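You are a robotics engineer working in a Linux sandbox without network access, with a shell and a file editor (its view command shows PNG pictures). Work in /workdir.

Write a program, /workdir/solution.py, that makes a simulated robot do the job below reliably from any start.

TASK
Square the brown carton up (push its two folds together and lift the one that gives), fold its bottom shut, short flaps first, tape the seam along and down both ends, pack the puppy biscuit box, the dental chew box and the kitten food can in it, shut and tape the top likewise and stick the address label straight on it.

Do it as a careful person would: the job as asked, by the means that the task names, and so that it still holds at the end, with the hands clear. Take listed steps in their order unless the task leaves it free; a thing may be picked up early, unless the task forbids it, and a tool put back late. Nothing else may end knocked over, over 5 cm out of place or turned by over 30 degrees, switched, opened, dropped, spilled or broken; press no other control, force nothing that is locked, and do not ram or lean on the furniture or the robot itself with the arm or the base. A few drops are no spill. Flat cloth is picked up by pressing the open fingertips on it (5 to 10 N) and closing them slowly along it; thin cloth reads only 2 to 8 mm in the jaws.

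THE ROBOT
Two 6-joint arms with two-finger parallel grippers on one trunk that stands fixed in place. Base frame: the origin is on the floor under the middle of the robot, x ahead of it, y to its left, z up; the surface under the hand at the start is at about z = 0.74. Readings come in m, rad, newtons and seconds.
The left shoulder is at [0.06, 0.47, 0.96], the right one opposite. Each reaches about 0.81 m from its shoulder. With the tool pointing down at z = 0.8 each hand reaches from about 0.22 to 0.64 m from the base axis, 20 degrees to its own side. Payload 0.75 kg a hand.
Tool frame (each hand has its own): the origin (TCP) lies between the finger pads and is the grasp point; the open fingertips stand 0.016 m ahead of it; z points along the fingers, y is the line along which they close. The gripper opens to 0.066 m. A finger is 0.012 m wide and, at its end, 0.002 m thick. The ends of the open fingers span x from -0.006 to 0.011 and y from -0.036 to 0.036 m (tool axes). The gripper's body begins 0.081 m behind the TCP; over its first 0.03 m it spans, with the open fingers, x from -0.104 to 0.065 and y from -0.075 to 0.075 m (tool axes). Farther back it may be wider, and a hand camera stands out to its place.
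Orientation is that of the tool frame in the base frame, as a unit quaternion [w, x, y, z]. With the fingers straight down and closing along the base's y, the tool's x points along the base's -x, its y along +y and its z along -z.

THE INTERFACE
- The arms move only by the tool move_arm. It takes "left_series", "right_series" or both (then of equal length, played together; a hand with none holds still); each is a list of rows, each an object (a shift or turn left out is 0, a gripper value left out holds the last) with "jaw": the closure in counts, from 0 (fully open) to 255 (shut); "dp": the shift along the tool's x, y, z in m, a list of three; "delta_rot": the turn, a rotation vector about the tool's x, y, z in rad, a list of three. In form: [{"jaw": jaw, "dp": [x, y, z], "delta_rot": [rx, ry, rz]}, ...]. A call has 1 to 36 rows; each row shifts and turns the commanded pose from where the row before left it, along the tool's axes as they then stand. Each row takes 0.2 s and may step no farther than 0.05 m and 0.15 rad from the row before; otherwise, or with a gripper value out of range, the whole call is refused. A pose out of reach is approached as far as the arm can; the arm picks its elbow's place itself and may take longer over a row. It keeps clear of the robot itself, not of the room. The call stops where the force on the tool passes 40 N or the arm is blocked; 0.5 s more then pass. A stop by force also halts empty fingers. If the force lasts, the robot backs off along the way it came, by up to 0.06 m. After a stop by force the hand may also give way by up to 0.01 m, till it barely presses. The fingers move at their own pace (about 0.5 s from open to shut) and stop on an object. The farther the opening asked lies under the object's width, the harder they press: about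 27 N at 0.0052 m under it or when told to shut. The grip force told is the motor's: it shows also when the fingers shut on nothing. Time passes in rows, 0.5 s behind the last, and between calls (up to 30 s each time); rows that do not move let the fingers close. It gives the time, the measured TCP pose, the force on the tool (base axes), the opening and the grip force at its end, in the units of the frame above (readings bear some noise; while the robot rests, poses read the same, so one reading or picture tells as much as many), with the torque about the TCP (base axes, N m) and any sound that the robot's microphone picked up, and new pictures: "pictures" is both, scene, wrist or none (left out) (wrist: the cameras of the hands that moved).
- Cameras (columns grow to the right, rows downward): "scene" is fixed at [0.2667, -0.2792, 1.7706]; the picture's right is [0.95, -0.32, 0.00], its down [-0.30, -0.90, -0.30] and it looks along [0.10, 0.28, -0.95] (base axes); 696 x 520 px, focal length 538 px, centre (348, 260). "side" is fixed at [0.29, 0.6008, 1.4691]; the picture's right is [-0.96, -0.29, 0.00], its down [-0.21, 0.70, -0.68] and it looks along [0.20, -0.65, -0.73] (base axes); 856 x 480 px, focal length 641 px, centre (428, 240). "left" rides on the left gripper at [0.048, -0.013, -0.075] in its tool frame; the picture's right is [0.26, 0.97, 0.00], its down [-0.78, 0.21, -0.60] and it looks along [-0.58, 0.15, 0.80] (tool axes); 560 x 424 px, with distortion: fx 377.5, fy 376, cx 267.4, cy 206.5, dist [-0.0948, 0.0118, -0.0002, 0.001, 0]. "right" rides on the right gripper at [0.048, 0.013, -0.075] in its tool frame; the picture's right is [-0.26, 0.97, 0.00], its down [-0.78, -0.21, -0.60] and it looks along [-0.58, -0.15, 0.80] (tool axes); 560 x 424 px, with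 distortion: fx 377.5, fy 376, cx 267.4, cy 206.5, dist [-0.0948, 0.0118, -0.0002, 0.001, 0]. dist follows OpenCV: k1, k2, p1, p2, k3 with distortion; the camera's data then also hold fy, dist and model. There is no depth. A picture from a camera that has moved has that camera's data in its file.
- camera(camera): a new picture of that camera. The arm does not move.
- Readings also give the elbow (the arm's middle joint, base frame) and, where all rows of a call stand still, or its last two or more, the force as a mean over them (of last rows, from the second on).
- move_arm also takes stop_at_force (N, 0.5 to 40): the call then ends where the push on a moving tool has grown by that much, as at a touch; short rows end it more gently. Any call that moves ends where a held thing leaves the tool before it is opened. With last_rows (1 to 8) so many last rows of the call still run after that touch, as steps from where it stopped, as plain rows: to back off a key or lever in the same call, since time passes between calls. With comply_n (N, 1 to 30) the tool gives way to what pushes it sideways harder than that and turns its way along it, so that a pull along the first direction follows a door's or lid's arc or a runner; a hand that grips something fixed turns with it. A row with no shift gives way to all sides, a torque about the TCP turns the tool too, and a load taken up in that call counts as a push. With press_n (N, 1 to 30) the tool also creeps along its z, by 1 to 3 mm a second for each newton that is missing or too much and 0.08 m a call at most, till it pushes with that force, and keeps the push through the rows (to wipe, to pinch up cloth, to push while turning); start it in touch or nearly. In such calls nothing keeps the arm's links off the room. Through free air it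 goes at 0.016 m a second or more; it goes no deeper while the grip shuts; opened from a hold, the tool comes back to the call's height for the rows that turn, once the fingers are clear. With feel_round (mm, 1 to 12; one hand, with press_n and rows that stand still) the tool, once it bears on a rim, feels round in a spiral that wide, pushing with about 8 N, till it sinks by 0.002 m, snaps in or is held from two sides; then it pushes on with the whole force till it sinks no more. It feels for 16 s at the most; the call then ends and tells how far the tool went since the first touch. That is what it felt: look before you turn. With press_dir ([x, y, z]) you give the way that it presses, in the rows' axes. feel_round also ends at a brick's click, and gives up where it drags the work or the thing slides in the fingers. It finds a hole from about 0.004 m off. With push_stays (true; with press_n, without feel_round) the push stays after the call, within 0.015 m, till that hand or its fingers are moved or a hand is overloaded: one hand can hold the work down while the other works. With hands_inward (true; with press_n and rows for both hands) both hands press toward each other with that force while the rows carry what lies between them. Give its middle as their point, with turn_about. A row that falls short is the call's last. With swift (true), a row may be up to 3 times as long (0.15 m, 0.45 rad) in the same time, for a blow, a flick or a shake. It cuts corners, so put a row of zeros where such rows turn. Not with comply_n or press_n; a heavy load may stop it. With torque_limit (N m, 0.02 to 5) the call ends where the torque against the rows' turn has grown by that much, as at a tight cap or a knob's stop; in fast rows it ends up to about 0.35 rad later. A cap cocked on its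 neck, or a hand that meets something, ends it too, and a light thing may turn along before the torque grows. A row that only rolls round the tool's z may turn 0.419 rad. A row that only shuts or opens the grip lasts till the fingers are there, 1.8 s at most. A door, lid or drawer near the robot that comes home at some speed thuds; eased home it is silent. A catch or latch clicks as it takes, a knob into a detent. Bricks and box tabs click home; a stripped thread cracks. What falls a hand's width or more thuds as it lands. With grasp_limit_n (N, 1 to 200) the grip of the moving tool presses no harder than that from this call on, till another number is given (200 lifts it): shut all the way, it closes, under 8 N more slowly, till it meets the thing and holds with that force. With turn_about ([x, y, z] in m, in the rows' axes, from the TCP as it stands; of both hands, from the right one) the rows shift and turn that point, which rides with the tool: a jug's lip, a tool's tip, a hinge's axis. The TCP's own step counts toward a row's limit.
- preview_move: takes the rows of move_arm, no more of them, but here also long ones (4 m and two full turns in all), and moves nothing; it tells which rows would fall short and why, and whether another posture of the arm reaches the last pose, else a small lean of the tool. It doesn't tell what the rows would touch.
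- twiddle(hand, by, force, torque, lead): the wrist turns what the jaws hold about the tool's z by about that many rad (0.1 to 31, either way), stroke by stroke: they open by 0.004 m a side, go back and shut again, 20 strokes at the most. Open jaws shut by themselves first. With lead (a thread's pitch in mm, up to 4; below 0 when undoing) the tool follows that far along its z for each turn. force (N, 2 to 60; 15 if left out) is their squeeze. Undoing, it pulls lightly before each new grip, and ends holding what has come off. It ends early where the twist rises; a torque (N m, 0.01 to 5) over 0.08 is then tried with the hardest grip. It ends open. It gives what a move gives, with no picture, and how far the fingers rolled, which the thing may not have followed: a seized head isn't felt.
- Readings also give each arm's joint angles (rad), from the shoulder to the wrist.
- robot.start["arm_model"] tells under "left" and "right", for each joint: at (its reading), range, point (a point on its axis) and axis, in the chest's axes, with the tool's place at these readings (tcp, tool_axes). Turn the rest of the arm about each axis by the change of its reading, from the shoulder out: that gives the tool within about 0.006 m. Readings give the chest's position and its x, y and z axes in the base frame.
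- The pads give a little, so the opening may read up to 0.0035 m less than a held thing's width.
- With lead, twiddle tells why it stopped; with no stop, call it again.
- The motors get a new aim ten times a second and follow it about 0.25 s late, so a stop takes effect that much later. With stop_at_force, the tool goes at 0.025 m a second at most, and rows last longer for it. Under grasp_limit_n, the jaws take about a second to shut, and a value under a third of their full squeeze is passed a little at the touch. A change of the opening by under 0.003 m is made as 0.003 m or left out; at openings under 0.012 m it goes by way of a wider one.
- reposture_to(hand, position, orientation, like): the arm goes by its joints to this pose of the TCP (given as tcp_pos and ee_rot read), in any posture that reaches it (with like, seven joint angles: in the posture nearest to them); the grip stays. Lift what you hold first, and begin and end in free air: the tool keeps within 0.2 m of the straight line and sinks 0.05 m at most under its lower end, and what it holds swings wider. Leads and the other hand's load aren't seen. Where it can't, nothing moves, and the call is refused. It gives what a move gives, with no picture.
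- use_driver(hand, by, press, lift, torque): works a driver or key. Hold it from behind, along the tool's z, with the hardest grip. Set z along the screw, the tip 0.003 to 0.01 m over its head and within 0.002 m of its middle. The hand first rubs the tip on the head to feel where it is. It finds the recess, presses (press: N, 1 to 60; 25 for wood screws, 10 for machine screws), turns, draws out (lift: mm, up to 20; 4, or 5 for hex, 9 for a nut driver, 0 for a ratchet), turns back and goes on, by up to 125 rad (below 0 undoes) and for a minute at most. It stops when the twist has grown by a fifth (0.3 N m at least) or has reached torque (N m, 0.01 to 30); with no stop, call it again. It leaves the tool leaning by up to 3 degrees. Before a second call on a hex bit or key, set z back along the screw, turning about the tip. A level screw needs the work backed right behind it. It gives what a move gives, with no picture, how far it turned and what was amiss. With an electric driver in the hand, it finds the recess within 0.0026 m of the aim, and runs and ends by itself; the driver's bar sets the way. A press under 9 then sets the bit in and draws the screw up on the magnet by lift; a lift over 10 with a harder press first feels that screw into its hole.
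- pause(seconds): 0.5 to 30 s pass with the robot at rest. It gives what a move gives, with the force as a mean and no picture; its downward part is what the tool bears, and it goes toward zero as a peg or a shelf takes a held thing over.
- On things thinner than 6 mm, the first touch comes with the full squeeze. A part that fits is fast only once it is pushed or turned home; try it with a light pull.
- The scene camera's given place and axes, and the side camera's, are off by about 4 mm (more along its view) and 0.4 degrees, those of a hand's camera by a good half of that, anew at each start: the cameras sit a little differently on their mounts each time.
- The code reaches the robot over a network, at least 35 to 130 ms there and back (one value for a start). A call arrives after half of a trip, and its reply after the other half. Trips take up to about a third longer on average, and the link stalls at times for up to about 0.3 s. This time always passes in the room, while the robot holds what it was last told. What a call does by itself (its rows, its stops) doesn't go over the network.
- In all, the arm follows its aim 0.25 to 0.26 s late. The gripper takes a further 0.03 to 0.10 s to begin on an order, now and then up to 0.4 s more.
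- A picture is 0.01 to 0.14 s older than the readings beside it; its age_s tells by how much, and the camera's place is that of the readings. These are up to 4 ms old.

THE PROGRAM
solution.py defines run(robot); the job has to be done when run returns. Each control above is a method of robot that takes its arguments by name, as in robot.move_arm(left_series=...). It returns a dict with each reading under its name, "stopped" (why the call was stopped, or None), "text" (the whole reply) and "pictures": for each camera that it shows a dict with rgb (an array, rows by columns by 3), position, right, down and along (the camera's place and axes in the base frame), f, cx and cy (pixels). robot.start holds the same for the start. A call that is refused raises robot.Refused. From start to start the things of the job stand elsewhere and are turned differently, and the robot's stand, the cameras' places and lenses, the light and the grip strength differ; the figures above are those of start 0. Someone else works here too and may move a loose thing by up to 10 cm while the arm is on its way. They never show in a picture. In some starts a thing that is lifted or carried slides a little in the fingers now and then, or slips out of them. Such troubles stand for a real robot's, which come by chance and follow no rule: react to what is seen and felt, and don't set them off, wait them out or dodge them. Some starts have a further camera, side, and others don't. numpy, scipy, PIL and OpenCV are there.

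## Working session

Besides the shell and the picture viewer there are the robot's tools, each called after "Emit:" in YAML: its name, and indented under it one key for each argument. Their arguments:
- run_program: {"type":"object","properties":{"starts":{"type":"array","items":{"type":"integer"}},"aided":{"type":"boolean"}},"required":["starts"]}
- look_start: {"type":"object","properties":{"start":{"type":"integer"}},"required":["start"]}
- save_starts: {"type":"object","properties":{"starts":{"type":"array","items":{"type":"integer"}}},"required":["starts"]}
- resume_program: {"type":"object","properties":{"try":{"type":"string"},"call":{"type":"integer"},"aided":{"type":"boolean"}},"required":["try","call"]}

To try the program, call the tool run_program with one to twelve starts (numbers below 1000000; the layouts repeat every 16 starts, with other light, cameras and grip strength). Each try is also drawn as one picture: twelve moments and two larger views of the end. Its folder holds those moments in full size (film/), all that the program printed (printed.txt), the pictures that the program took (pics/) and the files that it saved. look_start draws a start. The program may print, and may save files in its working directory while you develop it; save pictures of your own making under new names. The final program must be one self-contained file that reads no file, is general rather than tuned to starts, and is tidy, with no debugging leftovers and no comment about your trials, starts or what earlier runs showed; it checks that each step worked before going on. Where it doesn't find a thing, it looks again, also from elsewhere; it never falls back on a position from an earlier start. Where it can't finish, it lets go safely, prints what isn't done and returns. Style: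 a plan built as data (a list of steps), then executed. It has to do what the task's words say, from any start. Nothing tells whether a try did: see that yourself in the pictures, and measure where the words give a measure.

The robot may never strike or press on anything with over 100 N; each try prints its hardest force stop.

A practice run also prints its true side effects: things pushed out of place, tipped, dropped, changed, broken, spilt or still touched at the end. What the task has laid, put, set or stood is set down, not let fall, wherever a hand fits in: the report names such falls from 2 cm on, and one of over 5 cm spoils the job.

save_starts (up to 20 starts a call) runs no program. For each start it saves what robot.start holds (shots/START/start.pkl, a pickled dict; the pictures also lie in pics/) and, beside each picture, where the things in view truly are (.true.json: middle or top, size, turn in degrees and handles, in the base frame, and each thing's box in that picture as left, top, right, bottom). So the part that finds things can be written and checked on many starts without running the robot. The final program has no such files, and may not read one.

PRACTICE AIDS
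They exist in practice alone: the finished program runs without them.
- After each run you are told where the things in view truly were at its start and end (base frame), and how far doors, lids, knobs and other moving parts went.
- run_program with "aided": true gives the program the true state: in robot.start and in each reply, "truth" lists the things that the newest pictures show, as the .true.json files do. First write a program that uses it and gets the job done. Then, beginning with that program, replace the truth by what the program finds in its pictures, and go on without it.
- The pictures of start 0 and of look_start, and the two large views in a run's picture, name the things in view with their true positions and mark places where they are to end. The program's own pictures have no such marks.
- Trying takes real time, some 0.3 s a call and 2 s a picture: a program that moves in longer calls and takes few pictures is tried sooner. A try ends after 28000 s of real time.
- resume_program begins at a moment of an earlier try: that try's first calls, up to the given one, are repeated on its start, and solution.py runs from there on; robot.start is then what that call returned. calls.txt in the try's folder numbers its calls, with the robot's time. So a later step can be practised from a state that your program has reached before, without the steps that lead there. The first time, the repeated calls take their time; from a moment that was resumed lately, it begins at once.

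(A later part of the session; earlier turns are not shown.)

```bash
cd /workdir && cat src/f_scripts.py | head -300
```

```text
# ---------------------------------------------------------------- the scripts

LEFT, RIGHT, NO_PUSH = ("left",), ("right",), np.zeros(3)
GUN_HANGS, GUN_SAGS, HANDLE_WIDTH = (45, 0.056, 0.017), (50, 0.046, 0.013), 0.022
LABEL_BITE, LABEL_LANE = 0.012, 0.042


def holds(hand, width, name):
    """A check that the jaws have something of that width between them."""
    def check(robot):
        if not width - 0.007 < robot.arm[hand].width < width + 0.004:
            raise Failure(f"the {hand} hand has no proper hold of the {name}")
    return check


def arrived(hands, within, what):
    """A check that hands got to their goals."""
    def check(robot):
        if any(np.linalg.norm(robot.arm[hand].miss) > within for hand in hands):
            raise Failure(f"something is in the way of {what}")
    return check


@options(along=(0, 0.02, -0.02, 0.035, -0.035), left_tilt=(0, 15, 30, 42, -15), right_tilt=(0, 15, -15, 25), left_roll=(1, -1),
         right_roll=(1, -1), slide=(0, 0.03, 0.05, 0.07, 0.09, 0.12, 0.14))
def squaring(carton, bite, along, left_tilt, right_tilt, left_roll, right_roll, slide):
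    """Push the lying carton's folds together and lift the right one, while the left fingertips bar the other.

    A flat carton is taken by its fold's edge, at the height bite, and left half open. An open one is taken between
    the fingers and bent far past square, as it springs back; if it is nearly square, it needs no bar.
    """
    F, now = carton.frame, 180 - math.degrees(carton.state[3])
    ahead, lean, flat, barred = F[:3, 0], 22, now < 6, now < 70
    now, fork = (2, 0.024) if flat else (now, 0.04)

    def slid(angle):
        return -barred * np.interp(angle, (max(now, 30), max(now + 8, 72)), (0, slide))

    def left(angle, out=0.0, up=0.0):
        z = rx(-rad(left_tilt)) @ slant(-Z, -X, np.interp(angle, (45, 90), (25, 44)))
        return F @ tip([LONG / 2 + 0.001 + slid(angle) + out, along, 0.002 + up],
                       aim(z, x=left_roll * np.cross(Z, z)))

    def right(angle, out=0.0, up=0.0):
        point = vec(slid(angle) - LONG / 2 - out, along, 2 * BOARD + up) + WIDE * slant(-X, Z, angle)
        if flat:
            point[2] -= 0.014 - bite
        else:
            point += fork * math.sin(rad(lean)) * vec(math.tan(rad(min(90 - angle, lean))), 0, -1) - BOARD * X
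        R = rx(-rad(right_tilt)) @ aim(slant(-Z, X, lean), y=right_roll * X)
        return F @ tip(point + right_roll * fork / 2 * R[:, 1], R)

    def both(angle, out=0.0, up=0.0, **more):
        return dict(dict(left=left(angle, out, up)) if barred else {}, right=right(angle, out, up), **more)

    def squeezing(angle, force=None, **more):
        across = (force or np.interp(angle, (2, 8, 20, 40, 70), (20, 22, 12, 5, 3))) * ahead
        down = np.interp(angle, (30, 45, 80, 92), (0, 1.5, 2, 5))
        return both(angle, push=dict(left=-barred * across, right=across - down * Z),
                    speed=0.005 if angle < 35 else 0.008, **more)

    def caught(robot):
        nearer.append((robot.right.miss - robot.left.miss) @ ahead)
        if nearer[-1] > 0.018:
            raise Failure("a fingertip slipped off the carton's fold")

    def opened(robot):
        if (robot.right.miss - robot.left.miss) @ ahead < nearer[-1] - 0.008:
            raise Failure("the carton tilts and does not open")

    loose, nearer = dict.fromkeys(HANDS, NO_PUSH), []
    holding = dict(check=caught, otherwise=[dict(left=0.008 * Z, right=0.008 * Z, push=loose), dict(dwell=2)])
    script = [both(now, 0.013, 0.08, travel=True, jaws=dict(left=OPEN, right=OPEN)),
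              both(now, 0.013, 0.06, jaws=dict(left=SHUT, right=fork), dwell=2),
              both(now, 0.013, 0.02, speed=0.012, feel=HANDS)]
    if barred:
        touching = dict(left=left(now, 0.013, -0.001), push=dict(left=-3 * Z), speed=0.005)
        if flat:
            corner = 0.001 + 0.01 * math.sin(rad(abs(right_tilt)))
            touching.update(right=right(now, 0.03, corner - bite), push=dict.fromkeys(HANDS, -3 * Z))
        script += [dict(touching, feel=HANDS), dict(dwell=1, feel=HANDS),
                   both(now, 0.012, push=loose, speed=0.004)]
    script += [both(now, 0.001, speed=0.004), squeezing(now, 8 if flat else None, dwell=1, **holding)]
    if flat:
        letting_down = [both(2, push=dict(left=-5 * ahead, right=5 * ahead), speed=0.008),
                        both(2, 0.012, 0.002, push=loose, speed=0.005)]
        return script + [
            squeezing(2, **holding), squeezing(8, **holding), *map(squeezing, (14, 20)),
            squeezing(30, check=opened, otherwise=letting_down), holding,
            *map(squeezing, (40, 50, 60, 72)), squeezing(85, dwell=35),
            dict(jaws=dict(right=fork + 0.006), dwell=2, may_stop=True),
            dict(right=[shifted(right(angle), (slid(85) - slid(angle)) * ahead) for angle in (72, 60, 48)],
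                 push=loose, speed=0.005),
            dict(left=0.01 * ahead + 0.06 * Z, right=0.05 * Z - 0.03 * ahead, speed=0.012,
                 sweep=skin(carton.shape(np.where(np.arange(8) == 3, rad(156), carton.state)), 0.05) + slid(85) * ahead)]
    return script + [
        *[squeezing(angle) for angle in (14, 20, 30, 40, 50, 60, 72, 82, 92) if angle > now],
        dict(right=right(97), push=dict(left=NO_PUSH, right=1.5 * ahead - 7 * Z), speed=0.008),
        dict(left=[left(92) @ pose(-0.04 * Z), left(92, up=0.1) @ pose(-0.14 * Z)]) if barred else {},
        dict(right=[right(angle) for angle in (105, 115, 124, 131)], push=dict(right=ahead - 6 * Z), speed=0.008,
             dwell=45),
        dict(right=[right(angle) for angle in (122, 110, 98, 88)], push=dict(right=NO_PUSH), speed=0.006),
        dict(right=right(84, 0.01, 0.06), speed=0.015)]


@options(left_along=(0, 0.04, -0.04, 0.08), right_along=(0, 0.04, -0.04), left_lean=(20, 30, 40), left_swivel=(0, 25, 50),
         left_drag_roll=(1, -1), right_drag_roll=(1, -1), apart=(0.2, 0.15))
def dragging(carton, goal, left_along, right_along, left_lean, left_swivel, left_drag_roll, right_drag_roll, apart):
    """Press the lying carton flat with both hands and slide it to a goal frame."""
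    z = rz(rad(left_swivel)) @ slant(-Z, -X, left_lean)
    grips = dict(left=tip([0.09, left_along, 0.011], aim(z, x=left_drag_roll * np.cross(Z, z))),
                 right=tip([0.09 - apart, right_along, 0.014], aim(slant(-Z, X, 10), x=right_drag_roll * Y)))
    own, height = apply(inv(carton.frame), skin(carton.parts, 0.05)), WIDE * math.sin(carton.state[3])

    ways = {hand: unit(((goal - carton.frame) @ grips[hand])[:3, 3] + 0.004 * Z) for hand in HANDS}

    def both(done, up=0.0, force=0.0, pull=0.0, **more):
        T = shifted(between(carton.frame, goal, done), up * Z)
        return dict({hand: T @ grips[hand] for hand in HANDS}, speed=0.008,
                    push={hand: pull * ways[hand] - force * Z for hand in HANDS}, **more)

    return [both(0, height + 0.05, travel=True, jaws=dict.fromkeys(HANDS, SHUT)), both(0, height + 0.012, feel=HANDS),
            both(0, force=6, dwell=1, feel=HANDS),
            *[both(done, 0, 6, 3, turn=0.04, sweep=apply(between(carton.frame, goal, done), own)) for done in (0.5, 1)],
            both(1, 0, 6, dwell=1), both(1, 0.012), both(1, height + 0.05)]


def tumbling(carton, start, half, angle, end, squeeze, roll, tilts, left_roll):
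    """Squeeze the carton between the hands and turn it about the line between them, no higher than it needs.

    The open right hand drives, the shut left one is a pivot. start is the frame midway between them, with y to the
    left; end is the frame of the carton's middle when it is set down, with y to the left.
    """
    middle = apply(inv(start), carton.body(carton.state)[:3, 3])
    end = end @ pose(-ry(angle) @ middle - 0.002 * Z)
    own, shares = apply(inv(start), skin(carton.parts, 0.05)), np.linspace(0, 1, round(abs(angle) / 0.26) + 1)
    depths = [-(own @ ry(angle * done)[2]).min() for done in shares]
    pivot = aim(slant(-Y, -Z, tilts[0]), x=-Z) @ rz(rad(left_roll))

    def midway(done, z=None):
        M = between(start, end, done)
        return M if z is None else shifted(M, (z - M[2, 3]) * Z)

    def hands(done, z=None, out=0.0):
        turned = rad(roll) + angle * done
        tilt = rad(np.interp(done, (0, 1), tilts[1:])) * math.cos(turned)
        return dict(left=midway(done, z) @ tip((half + out) * Y + 0.005 * pivot[:, 0], pivot),
                    right=midway(done, z) @ tip(-(half + out) * Y, ry(turned) @ aim(Y, x=-Z) @ ry(tilt)))

    def carrying(done, z=None):
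        across = midway(done)[:3, 1]

        def held(robot):
            if (robot.right.miss - robot.left.miss) @ across > 0.016:
                raise Failure("the carton is not between the hands")

        return dict(hands(done, z), push=dict(left=-squeeze * across, right=squeeze * across), speed=0.012, turn=0.12,
                    sweep=apply(midway(done, z) @ pose(R=ry(angle * done)), own), check=held)

    return [dict(hands(0, start[2, 3] + 0.08, 0.04), travel=True, jaws=dict(left=SHUT, right=0.06)),
            dict(hands(0, out=0.015), feel=HANDS),
            dict(hands(0), speed=0.005),
            dict(push=carrying(0)["push"], dwell=1, feel=HANDS),
            *[carrying(done, TABLE + 0.022 + max(depths[k:])) for k, done in enumerate(shares)],
            dict(carrying(1), speed=0.008, dwell=1),
            dict(hands(1, out=0.02), push=dict(left=NO_PUSH, right=NO_PUSH), speed=0.008, may_stop=True),
            dict(hands(1, end[2, 3] + 0.1, 0.04))]


@options(x=(0.40, 0.42, 0.38, 0.44, 0.36), y=(-0.16, -0.14, -0.18, -0.12, -0.2, -0.1, -0.23), yaw=(0, -10, 10),
         roll=(90, -90, 60, -60), above=(0.015, 0.025, 0.035, 0.045), left_tilt=(10, 20, 30), right_tilt=(0, 8, 15),
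         left_roll=(0, 40, -40))
def standing_up(carton, x, y, yaw, roll, above, left_tilt, right_tilt, left_roll):
    """Stand the lying tube on its top flaps. The right fingers, one over the other, keep it from folding."""
    start = pose(carton.body(carton.state)[:3, 3] + above * Z, rz(carton.state[2] - math.pi / 2))
    end = shifted(spot(x, y, rad(yaw)), (FLAP + LONG_HINGE) * Z)
    return tumbling(carton, start, LONG / 2 + BOARD, math.pi / 2, end, 7, roll, (left_tilt, 0, right_tilt), left_roll)


@options(x=(0.40, 0.42, 0.38, 0.44, 0.36), y=(-0.25, -0.22, -0.19, -0.16, -0.13), yaw=(0, -10, 10, -20, 20),
         way=((1, 14), (-1, -14), (1, -166), (-1, 166)), left_tilt=(10, 20, 30), first_tilt=(8, 15, 22),
         last_tilt=(15, 22, 8), left_roll=(0, 40, -40))
def turning_over(carton, x, y, yaw, way, left_tilt, first_tilt, last_tilt, left_roll):
    """Turn the carton end over end on to its taped bottom."""
    start = shifted(carton.frame, (carton.middle - 0.016) * Z)
    end = shifted(spot(x, y, rad(yaw)), (LONG_HINGE + BOARD / 2) * Z)
    return tumbling(carton, start, WIDE / 2 + BOARD, way[0] * math.pi, end, 10, way[1],
                    (left_tilt, first_tilt, last_tilt), left_roll)


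@options(slide_roll=(1, -1), slide_lean=(10, 25, 40, -10), slide_at=(0, -0.03, 0.03))
def sliding(carton, goal, slide_roll, slide_lean, slide_at):
    """Press the long flaps shut with the open right hand and slide the carton to a goal frame."""
    own, way = apply(inv(carton.frame), skin(carton.parts, 0.05)), unit((goal - carton.frame)[:3, 3] + 0.004 * Z)

    def right(done, z, force=0.0, pull=0.0, **more):
        grip = tip([slide_at, 0, carton.top + 0.002 + z], aim(slant(-Z, X, slide_lean), y=slide_roll * Y))
        return dict(right=between(carton.frame, goal, done) @ grip, push=dict(right=pull * way - force * Z), speed=0.008,
                    **more)

    return [right(0, 0.1, travel=True, jaws=dict(right=OPEN)), right(0, 0.07, feel=RIGHT), right(0, 0.045),
            right(0, 0.03, 4), right(0, 0, 9, dwell=1, feel=RIGHT),
            *[right(done, 0, 9, 3, turn=0.04, sweep=apply(between(carton.frame, goal, done), own)) for done in (0.5, 1)],
            right(1, 0, 9, dwell=1), right(1, 0.03), right(1, 0.1)]


@options(flap=(3, 1), roll=(1, -1), along=(0, -0.04, 0.04), lean=(0, -20, 20), bow=(0, -0.03, -0.06, 0.03))
def shifting(carton, goal, flap, roll, along, lean, bow):
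    """Pinch an upright long flap and slide the carton to a goal frame."""
    K, side = carton.frame, 2 - flap
    point = vec(along, side * (WIDE + BOARD) / 2, carton.middle + LONG_HINGE)
    grip = pose(point + (FLAP - 0.022) * slant(Z, -side * Y, deg(carton.state[4 + flap])),
                aim(slant(-Z, X, lean), y=roll * Y))
    own = apply(inv(K), skin(carton.parts, 0.05))
    frames = [shifted(between(K, goal, done), bow * math.sin(math.pi * done) * Y) for done in np.linspace(0, 1, 7)[1:]]
    return [dict(right=shifted(K @ grip, 0.06 * Z), travel=True, jaws=dict(right=0.045)),
            dict(right=K @ grip, speed=0.012, check=arrived(RIGHT, 0.012, "pinching the flap")),
            dict(jaws=dict(right=SHUT), dwell=5),
            *[dict(right=T @ grip, sweep=apply(T, own), speed=0.012, turn=0.07) for T in frames],
            dict(dwell=1),
            dict(jaws=dict(right=0.045), dwell=3, may_stop=True),
            dict(right=shifted(goal @ grip, 0.06 * Z))]


@options(x=(0.40, 0.42, 0.38, 0.44), y=(-0.235, -0.22, -0.25, -0.205), **shifting.options)
def making_room(carton, x, y, **how):
    """Slide the carton to the right, away from where the hands pass things over."""
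    return shifting(carton, spot(x, y, 0), **how)


@options(left_short_roll=(1, -1), right_short_roll=(1, -1), short_lean=(0, 8, -8))
def folding_short_flaps(carton, left_short_roll, right_short_roll, short_lean):
    """Bend both short flaps in at once, far enough for them to stay nearly flat."""
    K, rolls = carton.frame, dict(left=left_short_roll, right=right_short_roll)
    peak = 136 if carton.stance == "on flaps" else 126

    def both(angle, force=0.0, out=0.0):
        leg = dict(push={}, speed=0.007)
        for hand, flap in (("left", 2), ("right", 0)):
            inward, at = SIDE[hand] * X, max(angle, deg(carton.state[4 + flap]))
            hinge, face = (carton.middle + SHORT_HINGE) * Z - inward * (LONG + BOARD) / 2, slant(-inward, Z, at)
            lean = np.interp(at, (0, 90, 125, 136), (50, 36, 29, 23)) + short_lean
            leg[hand] = K @ tip(hinge + 0.066 * slant(Z, inward, at) + (BOARD + out) * face,
                                aim(slant(-Z, inward, lean), x=rolls[hand] * inward))
            leg["push"][hand] = -force * K[:3, :3] @ face
        return leg

    return [dict(both(-20, out=0.04), travel=True, jaws=dict(left=SHUT, right=SHUT)),
            dict(both(-20, out=0.012), speed=0.012, feel=HANDS),
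            *[both(angle, np.interp(angle, (0, 8, 30), (0, 2.5, 6))) for angle in (0, 8, 16, 30, 45, 60, 75, 90, 105, 118)],
            dict(both(peak, 6), dwell=25),
            both(110, 2.5), both(90), both(70),
            dict(both(60, out=0.04), speed=0.02)]


@options(left_swivel=(15, 0, 30, -15), right_swivel=(0, 15, -15, 30, -30), press_end=(-1, 1), press_swivel=(0, -10, 10),
         press_way=((1, -4, -0.042), (1, -16, -0.052), (1, -24, -0.058), (-1, 4, -0.005), (-1, 14, -0.003)))
def folding_long_flaps(carton, left_swivel, right_swivel, press_end, press_way, press_swivel):
    """Bend the long flaps down in turn, by their edges, so that the carton does not slide. The short flaps, which
    would jam the first one, are held flat meanwhile."""
    K, swivels = carton.frame, dict(left=left_swivel, right=right_swivel)

    def edge(hand, angle, force=0.0, up=0.0, **more):
        """The flank of the fingers lies on the flap's edge."""
        inward, at = -SIDE[hand] * Y, max(angle, deg(carton.state[6 - SIDE[hand]]))
        pitch = np.interp(at, (38, 55, 86), (4, 20, 44))
        R = rz(rad(swivels[hand])) @ aim(slant(inward, -Z, pitch), x=-Z)
        point = (carton.middle + LONG_HINGE + up) * Z - inward * (WIDE + BOARD) / 2
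        point += FLAP * slant(Z, inward, at) + BOARD / 2 * math.sin(rad(at)) * Z
        return {hand: K @ pose(point - R @ vec(0.012, 0, TIP - 0.016), R), "speed": 0.006,
                "push": {hand: force * K[:3, :3] @ slant(-Z, inward, max(18 - pitch, 0))}, **more}

    def landing(hand):
        return [edge(hand, -20, up=0.012, speed=0.012, feel=(hand,)), edge(hand, -20, 5, feel=(hand,)), edge(hand, 12, 8)]

    def finishing(hand):
        return [*[edge(hand, angle, 5.5) for angle in (46, 55, 65, 76)],
                edge(hand, 86, 5.5, dwell=22, check=arrived((hand,), 0.016, "a long flap")),
                edge(hand, 72, 2), edge(hand, 58), edge(hand, 46),
                {hand: K[:3, :3] @ vec(0, 0.05 * SIDE[hand], 0.06), "speed": 0.015}]

    def press(z, force=0.0, **more):
        """One open fingertip is on one short flap, and the flank of the other finger on the other one's edge."""
        roll, lean, lane = press_way
        R = rz(rad(press_swivel)) @ rx(rad(lean)) @ aim(slant(-Z, press_end * X, 20), x=roll * Y)
        upper = vec(press_end * 0.048, lane, carton.middle + SHORT_HINGE + z)
        return dict(right=K @ tip(upper - 0.035 * press_end * np.sign(R[0, 1]) * R[:, 1], R),
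                    push=dict(right=-force * Z), shun=[carton.flap(3), carton.flap(1), carton.flap(1, 33)], **more)

    return [dict(edge("left", -20, up=0.04), right=press(0.14)["right"], travel=True, jaws=dict(left=SHUT, right=OPEN)),
            press(0.055, feel=RIGHT), press(0.03, speed=0.008),
            press(-0.005, 5, speed=0.005, dwell=1, check=arrived(RIGHT, 0.012, "pressing the short flaps")),
            *landing("left"), edge("left", 24, 8), edge("left", 36, 7, dwell=1),
            press(0.01, speed=0.008), press(0.14), *finishing("left"),
            edge("right", -20, up=0.04, travel=True, jaws=dict(right=SHUT)), *landing("right"),
            edge("right", 24, 8), edge("right", 36, 7), *finishing("right")]
```

```bash
cd /workdir && cat src/f_scripts.py | tail -n +301
```

```text
@options(hold_roll=(1, -1), hold_pitch=(45, 55, 62, 38), hold_swivel=(0, -15, 15))
def holding_shut(carton, hold_roll, hold_pitch, hold_swivel):
    """Press both long flaps shut with the open left hand, at the near end of the seam."""
    def left(z, force=0.0, **more):
        R = rz(rad(hold_swivel)) @ aim(slant(X, -Z, hold_pitch), x=hold_roll * Z)
        return dict(dict(left=carton.frame @ tip([-0.09, 0, carton.top + 0.002 + z], R), push=dict(left=-force * Z),
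                         speed=0.005), **more)

    return [left(0.1, travel=True, jaws=dict(left=OPEN)), left(0.07, speed=0.012, feel=LEFT),
            left(0.045), left(0.033, 4), left(0.018, 8), left(0, 10),
            left(0, 18, dwell=1, bear=LEFT, check=arrived(LEFT, 0.015, "holding the flaps shut"))]


def gun_grip(lean=40, along=0.056, height=0.02, swivel=0, across=0.0):
    """The tool's pose in the gun's frame."""
    return pose([along, across, height], rz(rad(swivel)) @ aim(slant(-Z, X, lean), x=X))


@options(swivel=(0, 5, -5, 10, -10, 15, -15))
def taking_the_gun(gun, swivel):
    T = gun.frame @ gun_grip(swivel=swivel)
    held = holds("right", HANDLE_WIDTH, gun.name)
    return [dict(right=shifted(T, 0.13 * Z), travel=True, jaws=dict(right=OPEN)),
            dict(right=shifted(T, 0.04 * Z), jaws=dict(right=0.046), speed=0.015, feel=RIGHT),
            dict(right=T, speed=0.01, check=arrived(RIGHT, 0.012, "the gun's handle")),
            dict(jaws=dict(right=SHUT), dwell=5, check=held),
            dict(right=shifted(T, 0.01 * Z), load=dict(right=Load(gun, gun_grip(), 0.45)), speed=0.005),
            dict(right=shifted(T, 0.04 * Z), load=dict(right=Load(gun, gun_grip())), speed=0.005, dwell=3),
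            dict(right=shifted(T, 0.1 * Z), load=dict(right=Load(gun, gun_grip(*GUN_HANGS))), speed=0.012, check=held)]


@options(swivel=(0, 5, -5, 10, -10, 15, -15))
def laying_the_gun_down(gun, place, along, swivel):
    T = place @ gun_grip(along=along, swivel=swivel)
    return [dict(right=shifted(T, 0.11 * Z), travel=True),
            dict(right=shifted(T, 0.05 * Z), speed=0.012),
            dict(right=shifted(T, 0.012 * Z), load=dict(right=Load(gun, gun_grip(), 0.45)), speed=0.005),
            dict(right=T, load=dict(right=Load()), speed=0.005, dwell=1),
            dict(jaws=dict(right=0.046), dwell=3, may_stop=True),
            dict(right=shifted(T, 0.06 * Z)), dict(right=shifted(T, 0.13 * Z), jaws=dict(right=OPEN), dwell=2)]


def gun_at(carton, grip, x, z, lead, normal=90, force=0.0, out=0.0, twist=0, **more):
    """A leg in which the gun's roller touches the point x, z of the carton's top from the direction normal.

    The handle is ahead of the roller by the lead angle.
    """
    K, face, R = carton.frame, slant(X, Z, normal), rz(rad(twist)) @ ry(-rad(lead)) @ np.column_stack([-Z, X, -Y])
    centre = vec(x, 0, carton.top - 0.001 + z) + (ROLLER_RADIUS + out) * face
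    return dict(dict(right=K @ pose(centre - R @ ROLLER, R) @ grip, push=dict(right=-force * K[:3, :3] @ face),
                     speed=0.005, turn=0.05), **more)


@options(x=(0.11, 0.14, 0.08, 0.05, 0.02), z=(0.08, 0.065), lead=(5, 15, -5))
def showing_the_gun(carton, gun, x, z, lead):
    return [gun_at(carton, gun_grip(*GUN_HANGS), x, z, lead, travel=True,
                   check=holds("right", HANDLE_WIDTH, gun.name))]


@options(last_lead=(76, 72, 69, 66, 62, 56), aside_swivel=(-55, -35, -75), aside_roll=(-1, 1), rise=(0.03, 0.06, 0.09),
         change=(-0.015, 0.0, 0.015, 0.03, 0.045, 0.06), hover=((0.02, 0.04), (-0.01, 0.025)),
         retreat=((-0.02, 0, 0.025), (-0.035, 0, 0.012), (-0.02, 0.03, 0.012)))
def taping(carton, gun, grip, last_lead, aside_swivel, aside_roll, rise, change, hover, retreat, firmer=0.0):
    """Roll the gun up the far wall, along the seam and down the near wall, and draw it off till the tape parts.

    It steps over the corners, where it would jump if it pressed. The left hand holds the flaps, and moves aside when
    the roller has come to the point change.
    """
    K, end, roller = carton.frame, LONG / 2 + BOARD, functools.partial(gun_at, carton, grip)
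    held, leads = holds("right", HANDLE_WIDTH, gun.name), np.linspace(min(last_lead + 7, 78), last_lead, 3)

    def aside(up, out=0.0):
        R = aim(rz(rad(aside_swivel)) @ X - Z, x=aside_roll * Z)
        return K @ tip([-0.03 - out, 0.066 + out, carton.top + 0.005 + up], R)

    def far_wall(twist, force):
        return [roller(end, -TAPE_TAIL, -8, 0, out=0.012, twist=twist, speed=0.01, feel=RIGHT),
                roller(end, -TAPE_TAIL, -8, 0, force + firmer, twist=twist, dwell=1, bear=RIGHT),
                *[roller(end, z, -8, 0, force + firmer, twist=twist) for z in (-0.028, -0.01)]]

    def near_wall(z, force):
        return [roller(-end, z, leads[0], 180, out=0.012, feel=RIGHT, dwell=6),
                roller(-end, z, leads[0], 180, force + firmer, listen=True, dwell=1)]

    def unrolls(robot):
        return "rip" in robot.heard

    def sticks(robot):
        if not unrolls(robot):
            raise Failure("the tape does not stick to the carton")

    return [roller(end, hover[0], 0, 0, out=hover[1], travel=True, load=dict(right=Load(gun, grip, touch=ROLLER)),
                   check=held),
            dict(listen=True), *far_wall(0, 5.5),
            dict(unless=(unrolls, far_wall(-4, 6.5), far_wall(4, 6.5), far_wall(0, 9)), check=sticks),
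            roller(end, -0.008, -8, 0, out=0.008), roller(end, 0, 4, 45, out=0.012),
            roller(end - 0.016, 0, 16, out=0.01, feel=RIGHT),
            roller(end - 0.016, 0, 18, 90, 8, dwell=2),
            *[roller(x, 0, 22, 90, 8, feel=RIGHT, check=held) for x in np.linspace(0.085, change, 4)],
            dict(left=K[:3, :3] @ retreat, push=dict(left=NO_PUSH), speed=0.008),
            dict(left=aside(0.07, 0.04), travel=True, jaws=dict(left=SHUT)),
            dict(left=aside(0.025)),
            dict(left=aside(0), push=dict(left=-8 * Z), speed=0.008),
            dict(bear=LEFT), dict(push=dict(left=-18 * Z)),
            roller(-0.055, 0, 24, 90, 8, feel=RIGHT), roller(-0.095, 0, 30, 90, 8, feel=RIGHT, check=held),
            roller(-end + 0.012, 0, 33, 90, 7), roller(-end - 0.006, 0, 36, 90, 4),
            roller(-end, 0, 48, 160, 1, out=0.012), *near_wall(-0.014, 7.5),
            dict(unless=(lambda robot: unrolls(robot) and robot.right.miss[2] < 0.01,
                         near_wall(-0.02, 9), near_wall(-0.025, 10.5))),
            roller(-end, -0.028, leads[1], 180, 8 + firmer), roller(-end, -0.042, leads[2], 180, 8 + firmer),
            roller(-end, -0.042, last_lead, 180, out=0.012),
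            roller(-end, rise / 2 - 0.055, 30, 180, out=0.05, turn=0.08),
            roller(-end, rise - 0.055, 20, 180, out=0.11, dwell=2),
            dict(left=0.06 * Z, right=0.06 * Z, push=dict(left=NO_PUSH), speed=0.012)]


def good_grip(good, turn, pitch, along=0.0):
    """The tool's pose in the frame of a box or can that it holds across its width."""
    return pose([along, 0, good.size[2] - 0.007], rz(rad(turn)) @ aim(slant(-Z, X, pitch), y=Y))


def taking(good, hand, grip, away):
    """Take a box or can, draw it away (x, y) from what overhangs it and lift it."""
    start, held = good.frame @ grip, holds(hand, good.size[1], good.name)

    def down(z, within, **more):
        return {hand: shifted(start, z * Z), "speed": 0.01, "check": arrived((hand,), within, f"the {good.name}"), **more}

    return [{hand: shifted(start, 0.085 * Z), "travel": True, "jaws": {hand: OPEN}},
            down(0.055, 0.016, feel=(hand,)), down(0.032, 0.012, feel=(hand,)), down(0.01, 0.009), down(0, 0.012),
            {"jaws": {hand: SHUT}, "dwell": 6, "check": held},
            {hand: [shifted(start, vec(*away, z)) for z in (0.015, 0.04, 0.065)], "load": {hand: Load(good, grip)},
             "speed": 0.015, "check": held}]


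def setting_down(good, hand, way):
    """Lower a box or can through some tool poses, let it go at the last and rise to the height of the first."""
    held, free = holds(hand, good.size[1], good.name), arrived((hand,), 0.014, f"the {good.name}")
    return [{hand: way[0], "travel": True, "feel": (hand,), "check": held},
            *[{hand: way[k], "speed": 0.012, "check": lambda robot: (held(robot), free(robot)),
               "otherwise": [{hand: way[k - 1::-1], "speed": 0.012}]} for k in range(1, len(way))],
            {"jaws": {hand: min(OPEN, good.size[1] + 0.012)}, "load": {hand: Load()}, "dwell": 3, "may_stop": True},
            {hand: (way[0][2, 3] - way[-1][2, 3] + 0.02) * Z, "speed": 0.018}]


def standing_on_table(good, hand, grip, goal):
    return setting_down(good, hand, [shifted(goal @ grip, z * Z) for z in (0.05, 0.0)])


TURNS = (0, 180, 90, -90, 45, -45, 135, -135)
AWAYS = ((0, 0), (-0.025, 0), (0, -0.025), (-0.02, -0.02), (0.025, 0), (0, 0.025))
HAND_ROOM = skin([drum(0, 0, 0.05, (0.05, 0.09)), drum(0, 0, 0.08, (0.11, 0.13))], 0.03)


@options(heading=tuple(range(180, 540, 30)), far=(0.04, 0.06, 0.08), roll=(0, 90, 180, -90), lean=(0, 15, 30))
def nudging(good, hand, heading, far, roll, lean):
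    """Press on a box or can and slide it out to where there is room round it."""
    way = rz(rad(heading))[:, 0]
    R, top = aim(slant(-Z, -way, lean), x=way) @ rz(rad(roll)), good.frame[:3, 3] + good.size[2] * Z

    def at(done, up, force=0.0, **more):
        return {hand: tip(top + done * far * way + up * Z, R), "push": {hand: -force * Z}, "speed": 0.008, **more}

    moved = [apply(shifted(good.frame, done * far * way), skin(good.own, 0.02)) for done in (0.5, 1)]
    room = apply(shifted(good.frame, far * way), HAND_ROOM)
    return [at(0, 0.07, travel=True, jaws={hand: OPEN}), at(0, 0.05, jaws={hand: 0.02}, dwell=2),
            at(0, 0.015, feel=(hand,)), at(0, -0.002, 4, feel=(hand,)), {"dwell": 1, "feel": (hand,)},
            at(0.5, -0.002, 5, sweep=moved[0]), at(1, -0.002, 5, sweep=moved[1]), at(1, 0.012), at(1, 0.07, sweep=room)]


@options(turn=TURNS, pitch=(0, 15, -15, 28, -28), along=(0, 0.02, -0.02), away=AWAYS,
         x=(0.34, 0.36, 0.32, 0.38, 0.3, 0.41), y=(-0.04, -0.06, -0.02, -0.08, 0.0), yaw=tuple(range(0, 360, 30)))
def passing_over(good, turn, pitch, along, away, x, y, yaw):
    """Set a box or can down with the left hand where the right one can take it."""
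    goal, grip = spot(x, y, rad(yaw)), good_grip(good, turn, pitch, along if good.period else 0)
    return [*taking(good, "left", grip, away), *standing_on_table(good, "left", grip, goal),
            dict(sweep=apply(goal, HAND_ROOM))]


@options(turn=TURNS, end=(0, 180), pitch=(0, 10, -10, 20, -20), along=(0, 0.015, -0.015), away=AWAYS,
         slot=tuple(itertools.product((0, 0.036, -0.043, 0.06, -0.06), (0.05, -0.05))))
def packing(good, carton, turn, end, pitch, along, away, slot):
    """Set a box or can down in a slot. The hand only just fits between the long flaps, so it leans over and goes in
    by a zigzag: first the fingers, then the lower end of its body, then the upper end."""
    (x, y), grip = slot, good_grip(good, turn, pitch, along if good.period else 0)
    side, lean = math.copysign(1, y), rad(24)
    T = pose([x, 0, 2 * BOARD + 0.003 + good.size[1] / 2 * math.sin(lean)], rx(side * lean) @ rz(rad(end - turn))) @ grip
    _, tip_y, tip_z = apply(T, TIP * Z)
    way = [carton.frame @ shifted(T, [0, side * out - tip_y, z - tip_z]) for out, z in (
        (0.025, 0.24), (0.03, 0.195), (0.048, 0.175), (0.048, 0.125), (0.034, 0.105), (0.034, 0.065), (0.04, tip_z))]
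    ends = [part for k in (0, 2) for part in carton.parts[3 * k:3 * k + 2]]
    return [*[dict(leg, shun=carton.parts) for leg in taking(good, "right", grip, away)],
            *[dict(leg, shun=ends) for leg in setting_down(good, "right", way)]]


@options(roll=(1, -1), pitch=(30, 25, 36))
def labelling(label, carton, deeper, roll, pitch):
    """Peel the label off its feeder by the end that stands over, and lay it beside the seam, far end first."""
    R, back, K = aim(slant(X, -Z, pitch), y=roll * Z), -label.frame[:3, 0], carton.frame
    grip = tip([LABEL_BITE + deeper - LABEL_LENGTH / 2, 0, FEEDER_HEIGHT], R)
    hanging = Thing(label.name, [block((-0.045, 0.04), (-0.04, 0.04), (0, FEEDER_HEIGHT))], 0, mass=0)

    def left(x, z):
        return K @ tip([x + LABEL_BITE - LABEL_LENGTH / 2, LABEL_LANE, carton.top + z], R)

    return [dict(left=shifted(label.frame @ grip, 0.05 * back + 0.06 * Z), travel=True, jaws=dict(left=OPEN)),
            dict(left=shifted(label.frame @ grip, 0.03 * back), jaws=dict(left=0.03), speed=0.015, feel=LEFT),
            dict(left=label.frame @ grip, speed=0.008),
            dict(jaws=dict(left=SHUT), dwell=5),
            *[dict(left=away * back + up * Z, speed=0.005) for away, up in ((0.015, 0.03), (0.02, 0.03), (0.06, 0.08))],
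            dict(left=left(0.007, 0.12), travel=True, load=dict(left=Load(hanging, grip)), feel=LEFT),
            dict(left=left(0.007, 0.09), load=dict(left=Load()), speed=0.01, feel=LEFT),
            dict(left=[left(0.007, 0.06), left(0.002, 0.04), left(0, 0.025), left(0, 0.014)], speed=0.005)]


@options(right_roll=(1, -1), right_lean=(15, 25, 35, 5), left_roll=(1, -1), left_lean=(35, 45, 25))
def smoothing(carton, right_roll, right_lean, left_roll, left_lean):
    """Pin the laid label, let it go and stroke it down from the middle to each end while the other hand holds."""
    axes = dict(left=aim(slant(-Z, X, left_lean), y=left_roll * Y), right=aim(slant(-Z, -X, right_lean), y=right_roll * Y))
    K = carton.frame

    def at(hand, x, z, force=0.0, **more):
        return {hand: K @ tip([x, LABEL_LANE, carton.top + z], axes[hand]), "push": {hand: -force * Z}, "speed": 0.008,
                **more}

    def strokes(hand):
        middle, end = SIDE[hand] * 0.004, -SIDE[hand] * 0.05
        return [leg for opening in (0.018, 0.052) for leg in (
            at(hand, middle, 0.015, jaws={hand: opening}, dwell=1), at(hand, middle, 0.001, 4), at(hand, end, 0.001, 4),
            at(hand, end, 0.015))]

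    return [at("right", 0.047, 0.07, travel=True, jaws=dict(right=0.03)),
            at("right", 0.047, 0.02, feel=RIGHT), at("right", 0.047, 0.001, 12, feel=RIGHT),
            dict(jaws=dict(left=0.008), dwell=3, may_stop=True),
            dict(left=K[:3, :3] @ vec(-0.035, 0, 0.01), speed=0.004, may_stop=True),
            dict(left=K[:3, :3] @ vec(-0.04, 0, 0.06)),
            at("left", -0.01, 0.06, travel=True), at("left", 0, 0.02, feel=LEFT), *strokes("left"),
            at("left", -0.047, 0.001, 12, feel=LEFT), at("right", 0.047, 0.015), *strokes("right"),
            dict(left=0.07 * Z, right=0.07 * Z, push=dict(left=NO_PUSH), speed=0.012)]
```

```bash
cd /workdir && cat src/e_job.py
```

```text
# ---------------------------------------------------------------- looking, weighing up and moving

UNWORKABLE, LIKING, MOST_LAG = 1000, 0.03, 0.066
UNSURVEYED = [block((0.175, 1.2), (-1, 1), (0.7, 0.88)), block((0.64, 1.2), (-1, 1), (0.7, 1.2))]
SURVEY = [  # for the left and the right camera: where it is, where it looks and its roll
    (((0.33, 0.20, 1.12), (0.42, 0.15, 0.76), 0), ((0.35, -0.45, 1.12), (0.47, -0.48, 0.76), 0)),
    (((0.45, 0.30, 1.10), (0.40, 0.05, 0.76), 90), ((0.48, -0.40, 1.10), (0.42, -0.15, 0.76), -90)),
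    (((0.28, 0.35, 1.05), (0.58, 0.10, 0.80), 0), ((0.28, -0.13, 1.08), (0.55, 0.05, 0.78), 0)),
    (((0.25, 0.05, 1.10), (0.48, -0.15, 0.76), -45), ((0.30, -0.38, 1.10), (0.70, -0.15, 0.85), 60)),
    (((0.30, 0.08, 1.15), (0.70, 0.00, 0.85), 45), ((0.25, -0.28, 1.15), (0.45, -0.22, 0.76), -45)),
    (((0.48, 0.14, 1.12), (0.35, 0.08, 0.76), -90), ((0.42, -0.22, 1.12), (0.47, -0.48, 0.76), 90)),
    (((0.42, 0.22, 1.20), (0.48, -0.15, 0.76), 0), ((0.48, -0.22, 1.12), (0.35, -0.22, 0.76), 150)),
    (((0.22, 0.25, 1.15), (0.45, -0.05, 0.78), 0), ((0.24, -0.48, 1.15), (0.48, -0.12, 0.78), 0))]


def options(**values):
    """Lists the values, best first, that may be chosen for the arguments of a function that writes a script.

    A script is a list of legs (see lay_out), which may also have these entries:
    travel: get there by any free way; load: what the hands carry from now on; sweep: points of a thing that is moved;
    feel: hands that correct their offset after the leg; bear: the same, along the push alone;
    listen: forget what was heard before; unless: a test, and scripts that are tried in turn while it fails;
    may_stop: go on after a stop; check: called after the leg;
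    otherwise: the legs that back out where the check fails; shun: parts of a handled thing that are not to be touched.
    """
    def mark(write):
        write.options = values
        return write
    return mark


def motion(leg):
    return {key: leg[key] for key in ("left", "right", "push", "jaws", "speed", "turn", "dwell") if key in leg}


def burden(margins):
    """What margins cost: nothing from 1 up, and under 0 they cannot be worked with."""
    return sum(UNWORKABLE * (1 - 0.3 * m) if m < 0 else (1 - m) ** 4 for m in margins if m < 1)


def is_near(A, B):
    return gap(A, B)[0] < 0.02 and gap(A, B)[1] < 0.15


def room_between(joints, openings, carried=()):
    """How near the left arm comes to the right one and to the parts that this carries."""
    right = Solid([*arm_parts("right", joints["right"], openings["right"]), *carried])
    return right.distances(np.vstack(arm_skin("left", joints["left"], openings["left"]))).min()


class Job:
    """The robot with all that it knows of the table."""

    def __init__(self, link):
        self.robot = Robot(link)
        self.eyes = Eyes(self.robot)
        self.carton, self.gun, self.label = Carton(), gun(), label()
        self.goods = [Good("puppy biscuit box", (0.105, 0.052, 0.038), "orange+white", (0.0, -0.05)),
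                      Good("dental chew box", (0.08, 0.045, 0.032), "green+white", (0.036, 0.05)),
                      Good("kitten food can", (0.056, 0.056, 0.038), "purple+white", (-0.043, 0.05))]
        self.things = [self.carton, self.gun, self.label] + self.goods
        self.furniture, self.ground, self.views = STAND, UNSURVEYED, []
        self.edge = self.gun_place = self.laying = self.stuck = None
        self.retries = 0

    def vary(self, *values):
        """The first value at the first try of a step, and another one at each further try."""
        return values[self.retries % len(values)]

    def parts(self, *but):
        """The parts of the things on the table."""
        but += tuple(arm.load.thing for arm in self.robot.arm.values())
        return [part for thing in self.things if thing not in but for guess in [thing] + thing.doubts
                for part in guess.parts]

    def travel(self, goals, jaws=None):
        self.robot.travel(self.furniture + self.ground + self.parts(), goals, jaws)

    def viewpoint(self, hand, eyes, target, roll=None):
        """A tool pose that shows a target from the first of some places that it can, at a roll or with little ado."""
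        arm, solid = self.robot.arm[hand], Solid(self.furniture + self.ground + self.parts())
        for eye in eyes:
            poses = self.eyes.poses(hand, np.asarray(eye), np.asarray(target))
            found = [(np.abs(q - arm.q).max() if roll is None else abs(wrap(15 * k - roll, 360)), k, q)
                     for k, (q, slack) in enumerate(solve(hand, T) for T in poses) if slack > 0.15]
            for _, k, q in sorted(found):
                if solid.distances(np.vstack(arm_skin(hand, q, OPEN))).min() > 0.02:
                    return poses[k]
        raise Failure(f"the {hand} hand finds no place to look from")

    def watch(self, target, hands=HANDS, far=0.36, swing=0, steep=52):
        """Turn the hands' cameras on a point, each from its own side or swung round from there."""
        goals = {}
        for hand in hands:
            x, y, _ = SHOULDER[hand] - target
            goals[hand] = self.viewpoint(hand, [
                target + far * more * rz(math.atan2(y, x) - SIDE[hand] * rad(round_)) @ slant(X, Z, steep + up)
                for more in (1, 1.3, 1.7) for round_ in (swing, swing / 2, 20, 0) for up in (0, 12, -12)], target)
        self.travel(goals, {hand: OPEN for hand in hands if not self.robot.arm[hand].load.thing})

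    def find(self, thing, cameras, **search):
        """Take pictures and find a thing in them. Returns whether it was found."""
        self.views = [self.eyes.shoot(camera) for camera in cameras]
        return locate(thing, self.views, self.parts(thing), **search)

    def confirm(self, thing, cameras):
        """Make sure that pictures do not show a thing elsewhere than it is believed to be."""
        expected = thing.frame
        if self.find(thing, cameras) and not is_near(expected, thing.frame):
            raise Failure(f"the {thing.name} is not where it was")

    def look(self, thing, hands=HANDS, **how):
        """Find a thing anew; where it does not show, look again from elsewhere."""
        target = skin(thing.parts, 0.05).mean(0)
        for elsewhere in ({}, dict(swing=45, far=0.45), dict(swing=-30, steep=70, far=0.45)):
            self.watch(target, hands, **{**how, **elsewhere})
            if self.find(thing, [*hands, *self.eyes.fixed], reach=(0.2, 0.2) if elsewhere else (0.12, 0.12)):
                return
        raise Failure(f"the {thing.name} is not to be seen")

    def searches(self):
        """For each thing in turn: the state round which it is looked for, how far off and how far turned."""
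        yield self.carton, (0.43, -0.1, rad(90), rad(178), 0, 0, 0, 0), (0.17, 0.22), 0.6
        yield self.gun, (0.38, -0.45, 0), (0.17, 0.22), 0.8
        yield self.label, (0.55, 0.12, 0), (0.14, 0.22), 0.6
        for good in self.goods:
            yield good, (0.42, self.label.state[1] - 0.01, 0), (0.2, 0.2), 4

    def survey(self):
        """Take pictures from all round, calibrate the arms by them and find the table and the things."""
        for hand in HANDS:
            self.robot.anchor(hand)
        views = []
        for pair in SURVEY:
            self.travel({hand: self.viewpoint(hand, [eye], target, roll)
                         for hand, (eye, target, roll) in zip(HANDS, pair)})
            views += [self.eyes.shoot(hand) for hand in HANDS]
        views += [self.eyes.shoot(camera) for camera in self.eyes.fixed]
        self.eyes.calibrate(views)
        self.edge = table_edge(views)
        for thing, near, reach, turn in self.searches():
            if not locate(thing, views, self.parts(thing), vec(*near), reach, turn):
                thing.state = vec(*near)
                self.look(thing)
        self.gun_place = self.gun.frame
        self.furnish()

    def furnish(self):
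        """Keep off the cards at the back of the table and what stands about to the left."""
        self.furniture = STAND + [block((self.edge + 0.44, 1.2), (-1, 1), (0.7, 1.05))]
        self.ground = [block((self.edge, 1.2), (-1, 1), (0.6, TABLE)),
                       block((self.edge, 1.2), (self.label.state[1] + 0.09, 1), (0.6, TABLE + 0.085))]

    def strain(self, script, touched, room, enough):
        """How near a script takes the arms to their limits, to things and to each other. Stops counting at enough."""
        halos = [part for thing in self.things if thing not in touched for part in placed(thing.frame, thing.halo)]
        solid, arms = Solid(self.furniture + halos + self.parts(*touched)), self.robot.arm
        stations = {hand: [(arm.goal, arm.push, arm.opening)] for hand, arm in arms.items()}
        joints, loads, cost = {h: a.q for h, a in arms.items()}, {h: a.load for h, a in arms.items()}, 0
        pushes = {hand: arm.push for hand, arm in arms.items()}

        def led(hand):
            return joints[hand] + (give(hand, joints[hand], loads[hand], pushes[hand]) if pushes[hand].any() else 0)

        for leg in script:
            loads.update(leg.get("load", {}))
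            pushes.update(leg.get("push", {}))
            if "sweep" in leg:
                resting = np.append(leg["sweep"][leg["sweep"][:, 2] < TABLE + 0.01, 0], 1)
                cost += 3 * burden([(solid.distances(leg["sweep"]).min() + 0.003) / room,
                                    (np.percentile(resting, 15) - self.edge + 0.01) / 0.03])
            hands = [hand for hand in HANDS if hand in leg]
            stations = {hand: way[-1:] for hand, way in stations.items()}
            coarse = 99 if "travel" in leg else 1
            lay_out(stations, **{**motion(leg), "push": None, "dwell": 0, "speed": 0.05 * coarse, "turn": 0.3 * coarse})
            for k in range(1, len(stations["left"]) if hands else 0):
                margins = []
                for hand in hands:
                    T, _, opening = stations[hand][k]
                    last, (joints[hand], slack) = joints[hand], solve(hand, T)
                    tips, body = arm_skin(hand, joints[hand], opening)
                    margins += [slack / 0.25, (1.6 * coarse - np.abs(joints[hand] - last).max()) / 0.8,
                                (solid.distances(np.vstack([tips, apply(T, loads[hand].skin)])).min() + 0.008) / room,
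                                (min(solid.distances(body).min(), body[:, 2].min() - TABLE) + 0.003) / room]
                    if "shun" in leg:
                        margins.append((Solid(leg["shun"]).distances(np.vstack([tips, body])).min() + 0.003) / room)
                openings = {hand: way[k][2] for hand, way in stations.items()}
                between_arms = room_between(joints, openings, placed(stations["right"][k][0], loads["right"].parts))
                margins.append((between_arms + 0.005) / 0.025)
                if between_arms < 0.08:
                    margins.append((room_between({hand: led(hand) for hand in HANDS}, openings) - 0.006) / 0.022)
                cost += burden(margins)
                if cost >= enough:
                    return cost
            for hand in leg.get("push", ()):
                commanded, (first, *_), (last, *_) = forward(hand, led(hand))[0], stations[hand][0], stations[hand][-1]
                lagging = gap(commanded, last)[0] * (gap(first, last)[0] > 0.005)
                cost += burden([(Solid(STAND).distances(arm_skin(hand, led(hand), OPEN)[1]).min() - 0.012) / 0.012,
                                solve(hand, commanded)[1] / 0.1, (MOST_LAG - lagging) / 0.015])
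        return cost

    def weigh(self, write, choices, touched, room=0.025):
        """Choose among values for a script's arguments: one at a time and, if that is not enough, several at random.

        Returns the cost and the values.
        """
        counts, costs, random = [len(some) for some in choices.values()], {}, np.random.default_rng(0)

        def values(picks):
            return {name: choices[name][k] for name, k in zip(choices, picks)}

        def better(best, picks):
            liking, bar = LIKING * sum(picks), costs.get(best, math.inf)
            if picks not in costs and liking < bar:
                costs[picks] = liking + self.strain(write(**values(picks)), touched, room, bar - liking)
            return picks if costs.get(picks, math.inf) < bar - 1e-9 else best

        best, start, leaps = better(None, (0,) * len(counts)), None, 0
        while start != best:
            start = best
            for n, count in enumerate(counts):
                for k in range(count):
                    best = better(best, best[:n] + (k,) + best[n + 1:])
            while start == best and leaps < min(60 * costs[best] - 30, 300):
                leaps += 1
                changed = random.random(len(counts)) < 3 / (len(counts) + 2)
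                best = better(best, tuple(np.where(changed, random.integers(counts), best).tolist()))
        return costs[best], values(best)

    def choose(self, write, *things, touched=None, room=0.025, choices=None, **given):
        """The easiest way to do something with things: a function that writes its script for where they then are."""
        fixed = functools.partial(write, *things, **given)
        cost, values = self.weigh(fixed, {**write.options, **(choices or {})}, touched or things, room)
        if cost >= UNWORKABLE:
            raise Failure(f"the arms have no room for {write.__name__.replace('_', ' ')}")
        return functools.partial(fixed, **values)

    def approach(self, thing, hands, plan):
        """Hover over a thing, with the first leg of a planned script, until a close look shows it where it is expected.

        Returns the function that writes the script.
        """
        for _ in range(4):
            write, expected = plan(), thing.frame
            self.perform(write()[:1])
            if not self.find(thing, hands):
                self.look(thing, hands)
            elif is_near(expected, thing.frame):
                return write
        raise Failure(f"the {thing.name} is never where it was seen")

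    def perform(self, script):
        robot, pending = self.robot, []

        def flush():
            if pending:
                robot.move(*pending)
                pending.clear()

        for leg in script:
            if leg.keys() & {"load", "travel", "may_stop", "listen"}:
                flush()
            if "listen" in leg:
                robot.heard = ""
            for hand, load in leg.get("load", {}).items():
                robot.arm[hand].load = load
            if "travel" in leg:
                self.travel({hand: leg[hand] for hand in HANDS if hand in leg}, leg.get("jaws"))
            elif motion(leg) and not ("may_stop" in leg and robot.move(motion(leg), may_stop=True)):
                pending.append(motion(leg))
            if leg.keys() & {"feel", "bear", "check", "unless"}:
                flush()
            test, *remedies = leg.get("unless", [None])
            while remedies and not test(robot):
                self.perform(remedies.pop(0))
            for hand in leg.get("bear", ()):
                robot.arm[hand].feel(steering=0)
            for hand in leg.get("feel", ()):
                robot.arm[hand].feel()
            try:
                leg.get("check", bool)(robot)
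            except Failure:
                self.perform(leg.get("otherwise", []))
                raise
        flush()

    def back_off(self):
        """Stop pushing, let go of what is pinched, and draw the hands back and up till they are clear."""
        robot, ways = self.robot, {}
        for arm in robot.arm.values():
            arm.stay()
        robot.move(dict(dwell=5), may_stop=True)
        for hand, arm in robot.arm.items():
            if arm.load.mass and arm.width < 0.012:
                T = arm.pose @ inv(arm.load.grip)
                arm.load.thing.fall(T, 2 * BOARD * self.carton.surrounds(T[:3, 3]))
                arm.load = Load()
            if not arm.load.thing and arm.opening < arm.width - 0.002:
                arm.opening = min(OPEN, arm.width + 0.014)
            ways[hand], solid = [arm.goal], Solid(self.ground + self.parts())
            level = abs(arm.goal[2, 2]) < 0.8 and not arm.load.thing
            for k, shift in enumerate([-0.01 * arm.goal[:3, 2]] * (3 * level) + [0.01 * Z] * 22):
                T = shifted(ways[hand][-1], shift)
                q, slack = solve(hand, T)
                if slack > 0.1 and (k < 5 or solid.distances(arm.skin(q)).min() < 0.04):
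                    ways[hand].append(T)
        robot.move(dict(dwell=3), may_stop=True)
        robot.move(ways, may_stop=True)

    def do(self, write, *things, **how):
        """Choose and perform a script. Returns its arguments."""
        write = self.choose(write, *things, **how)
        self.perform(write())
        return write.keywords
```

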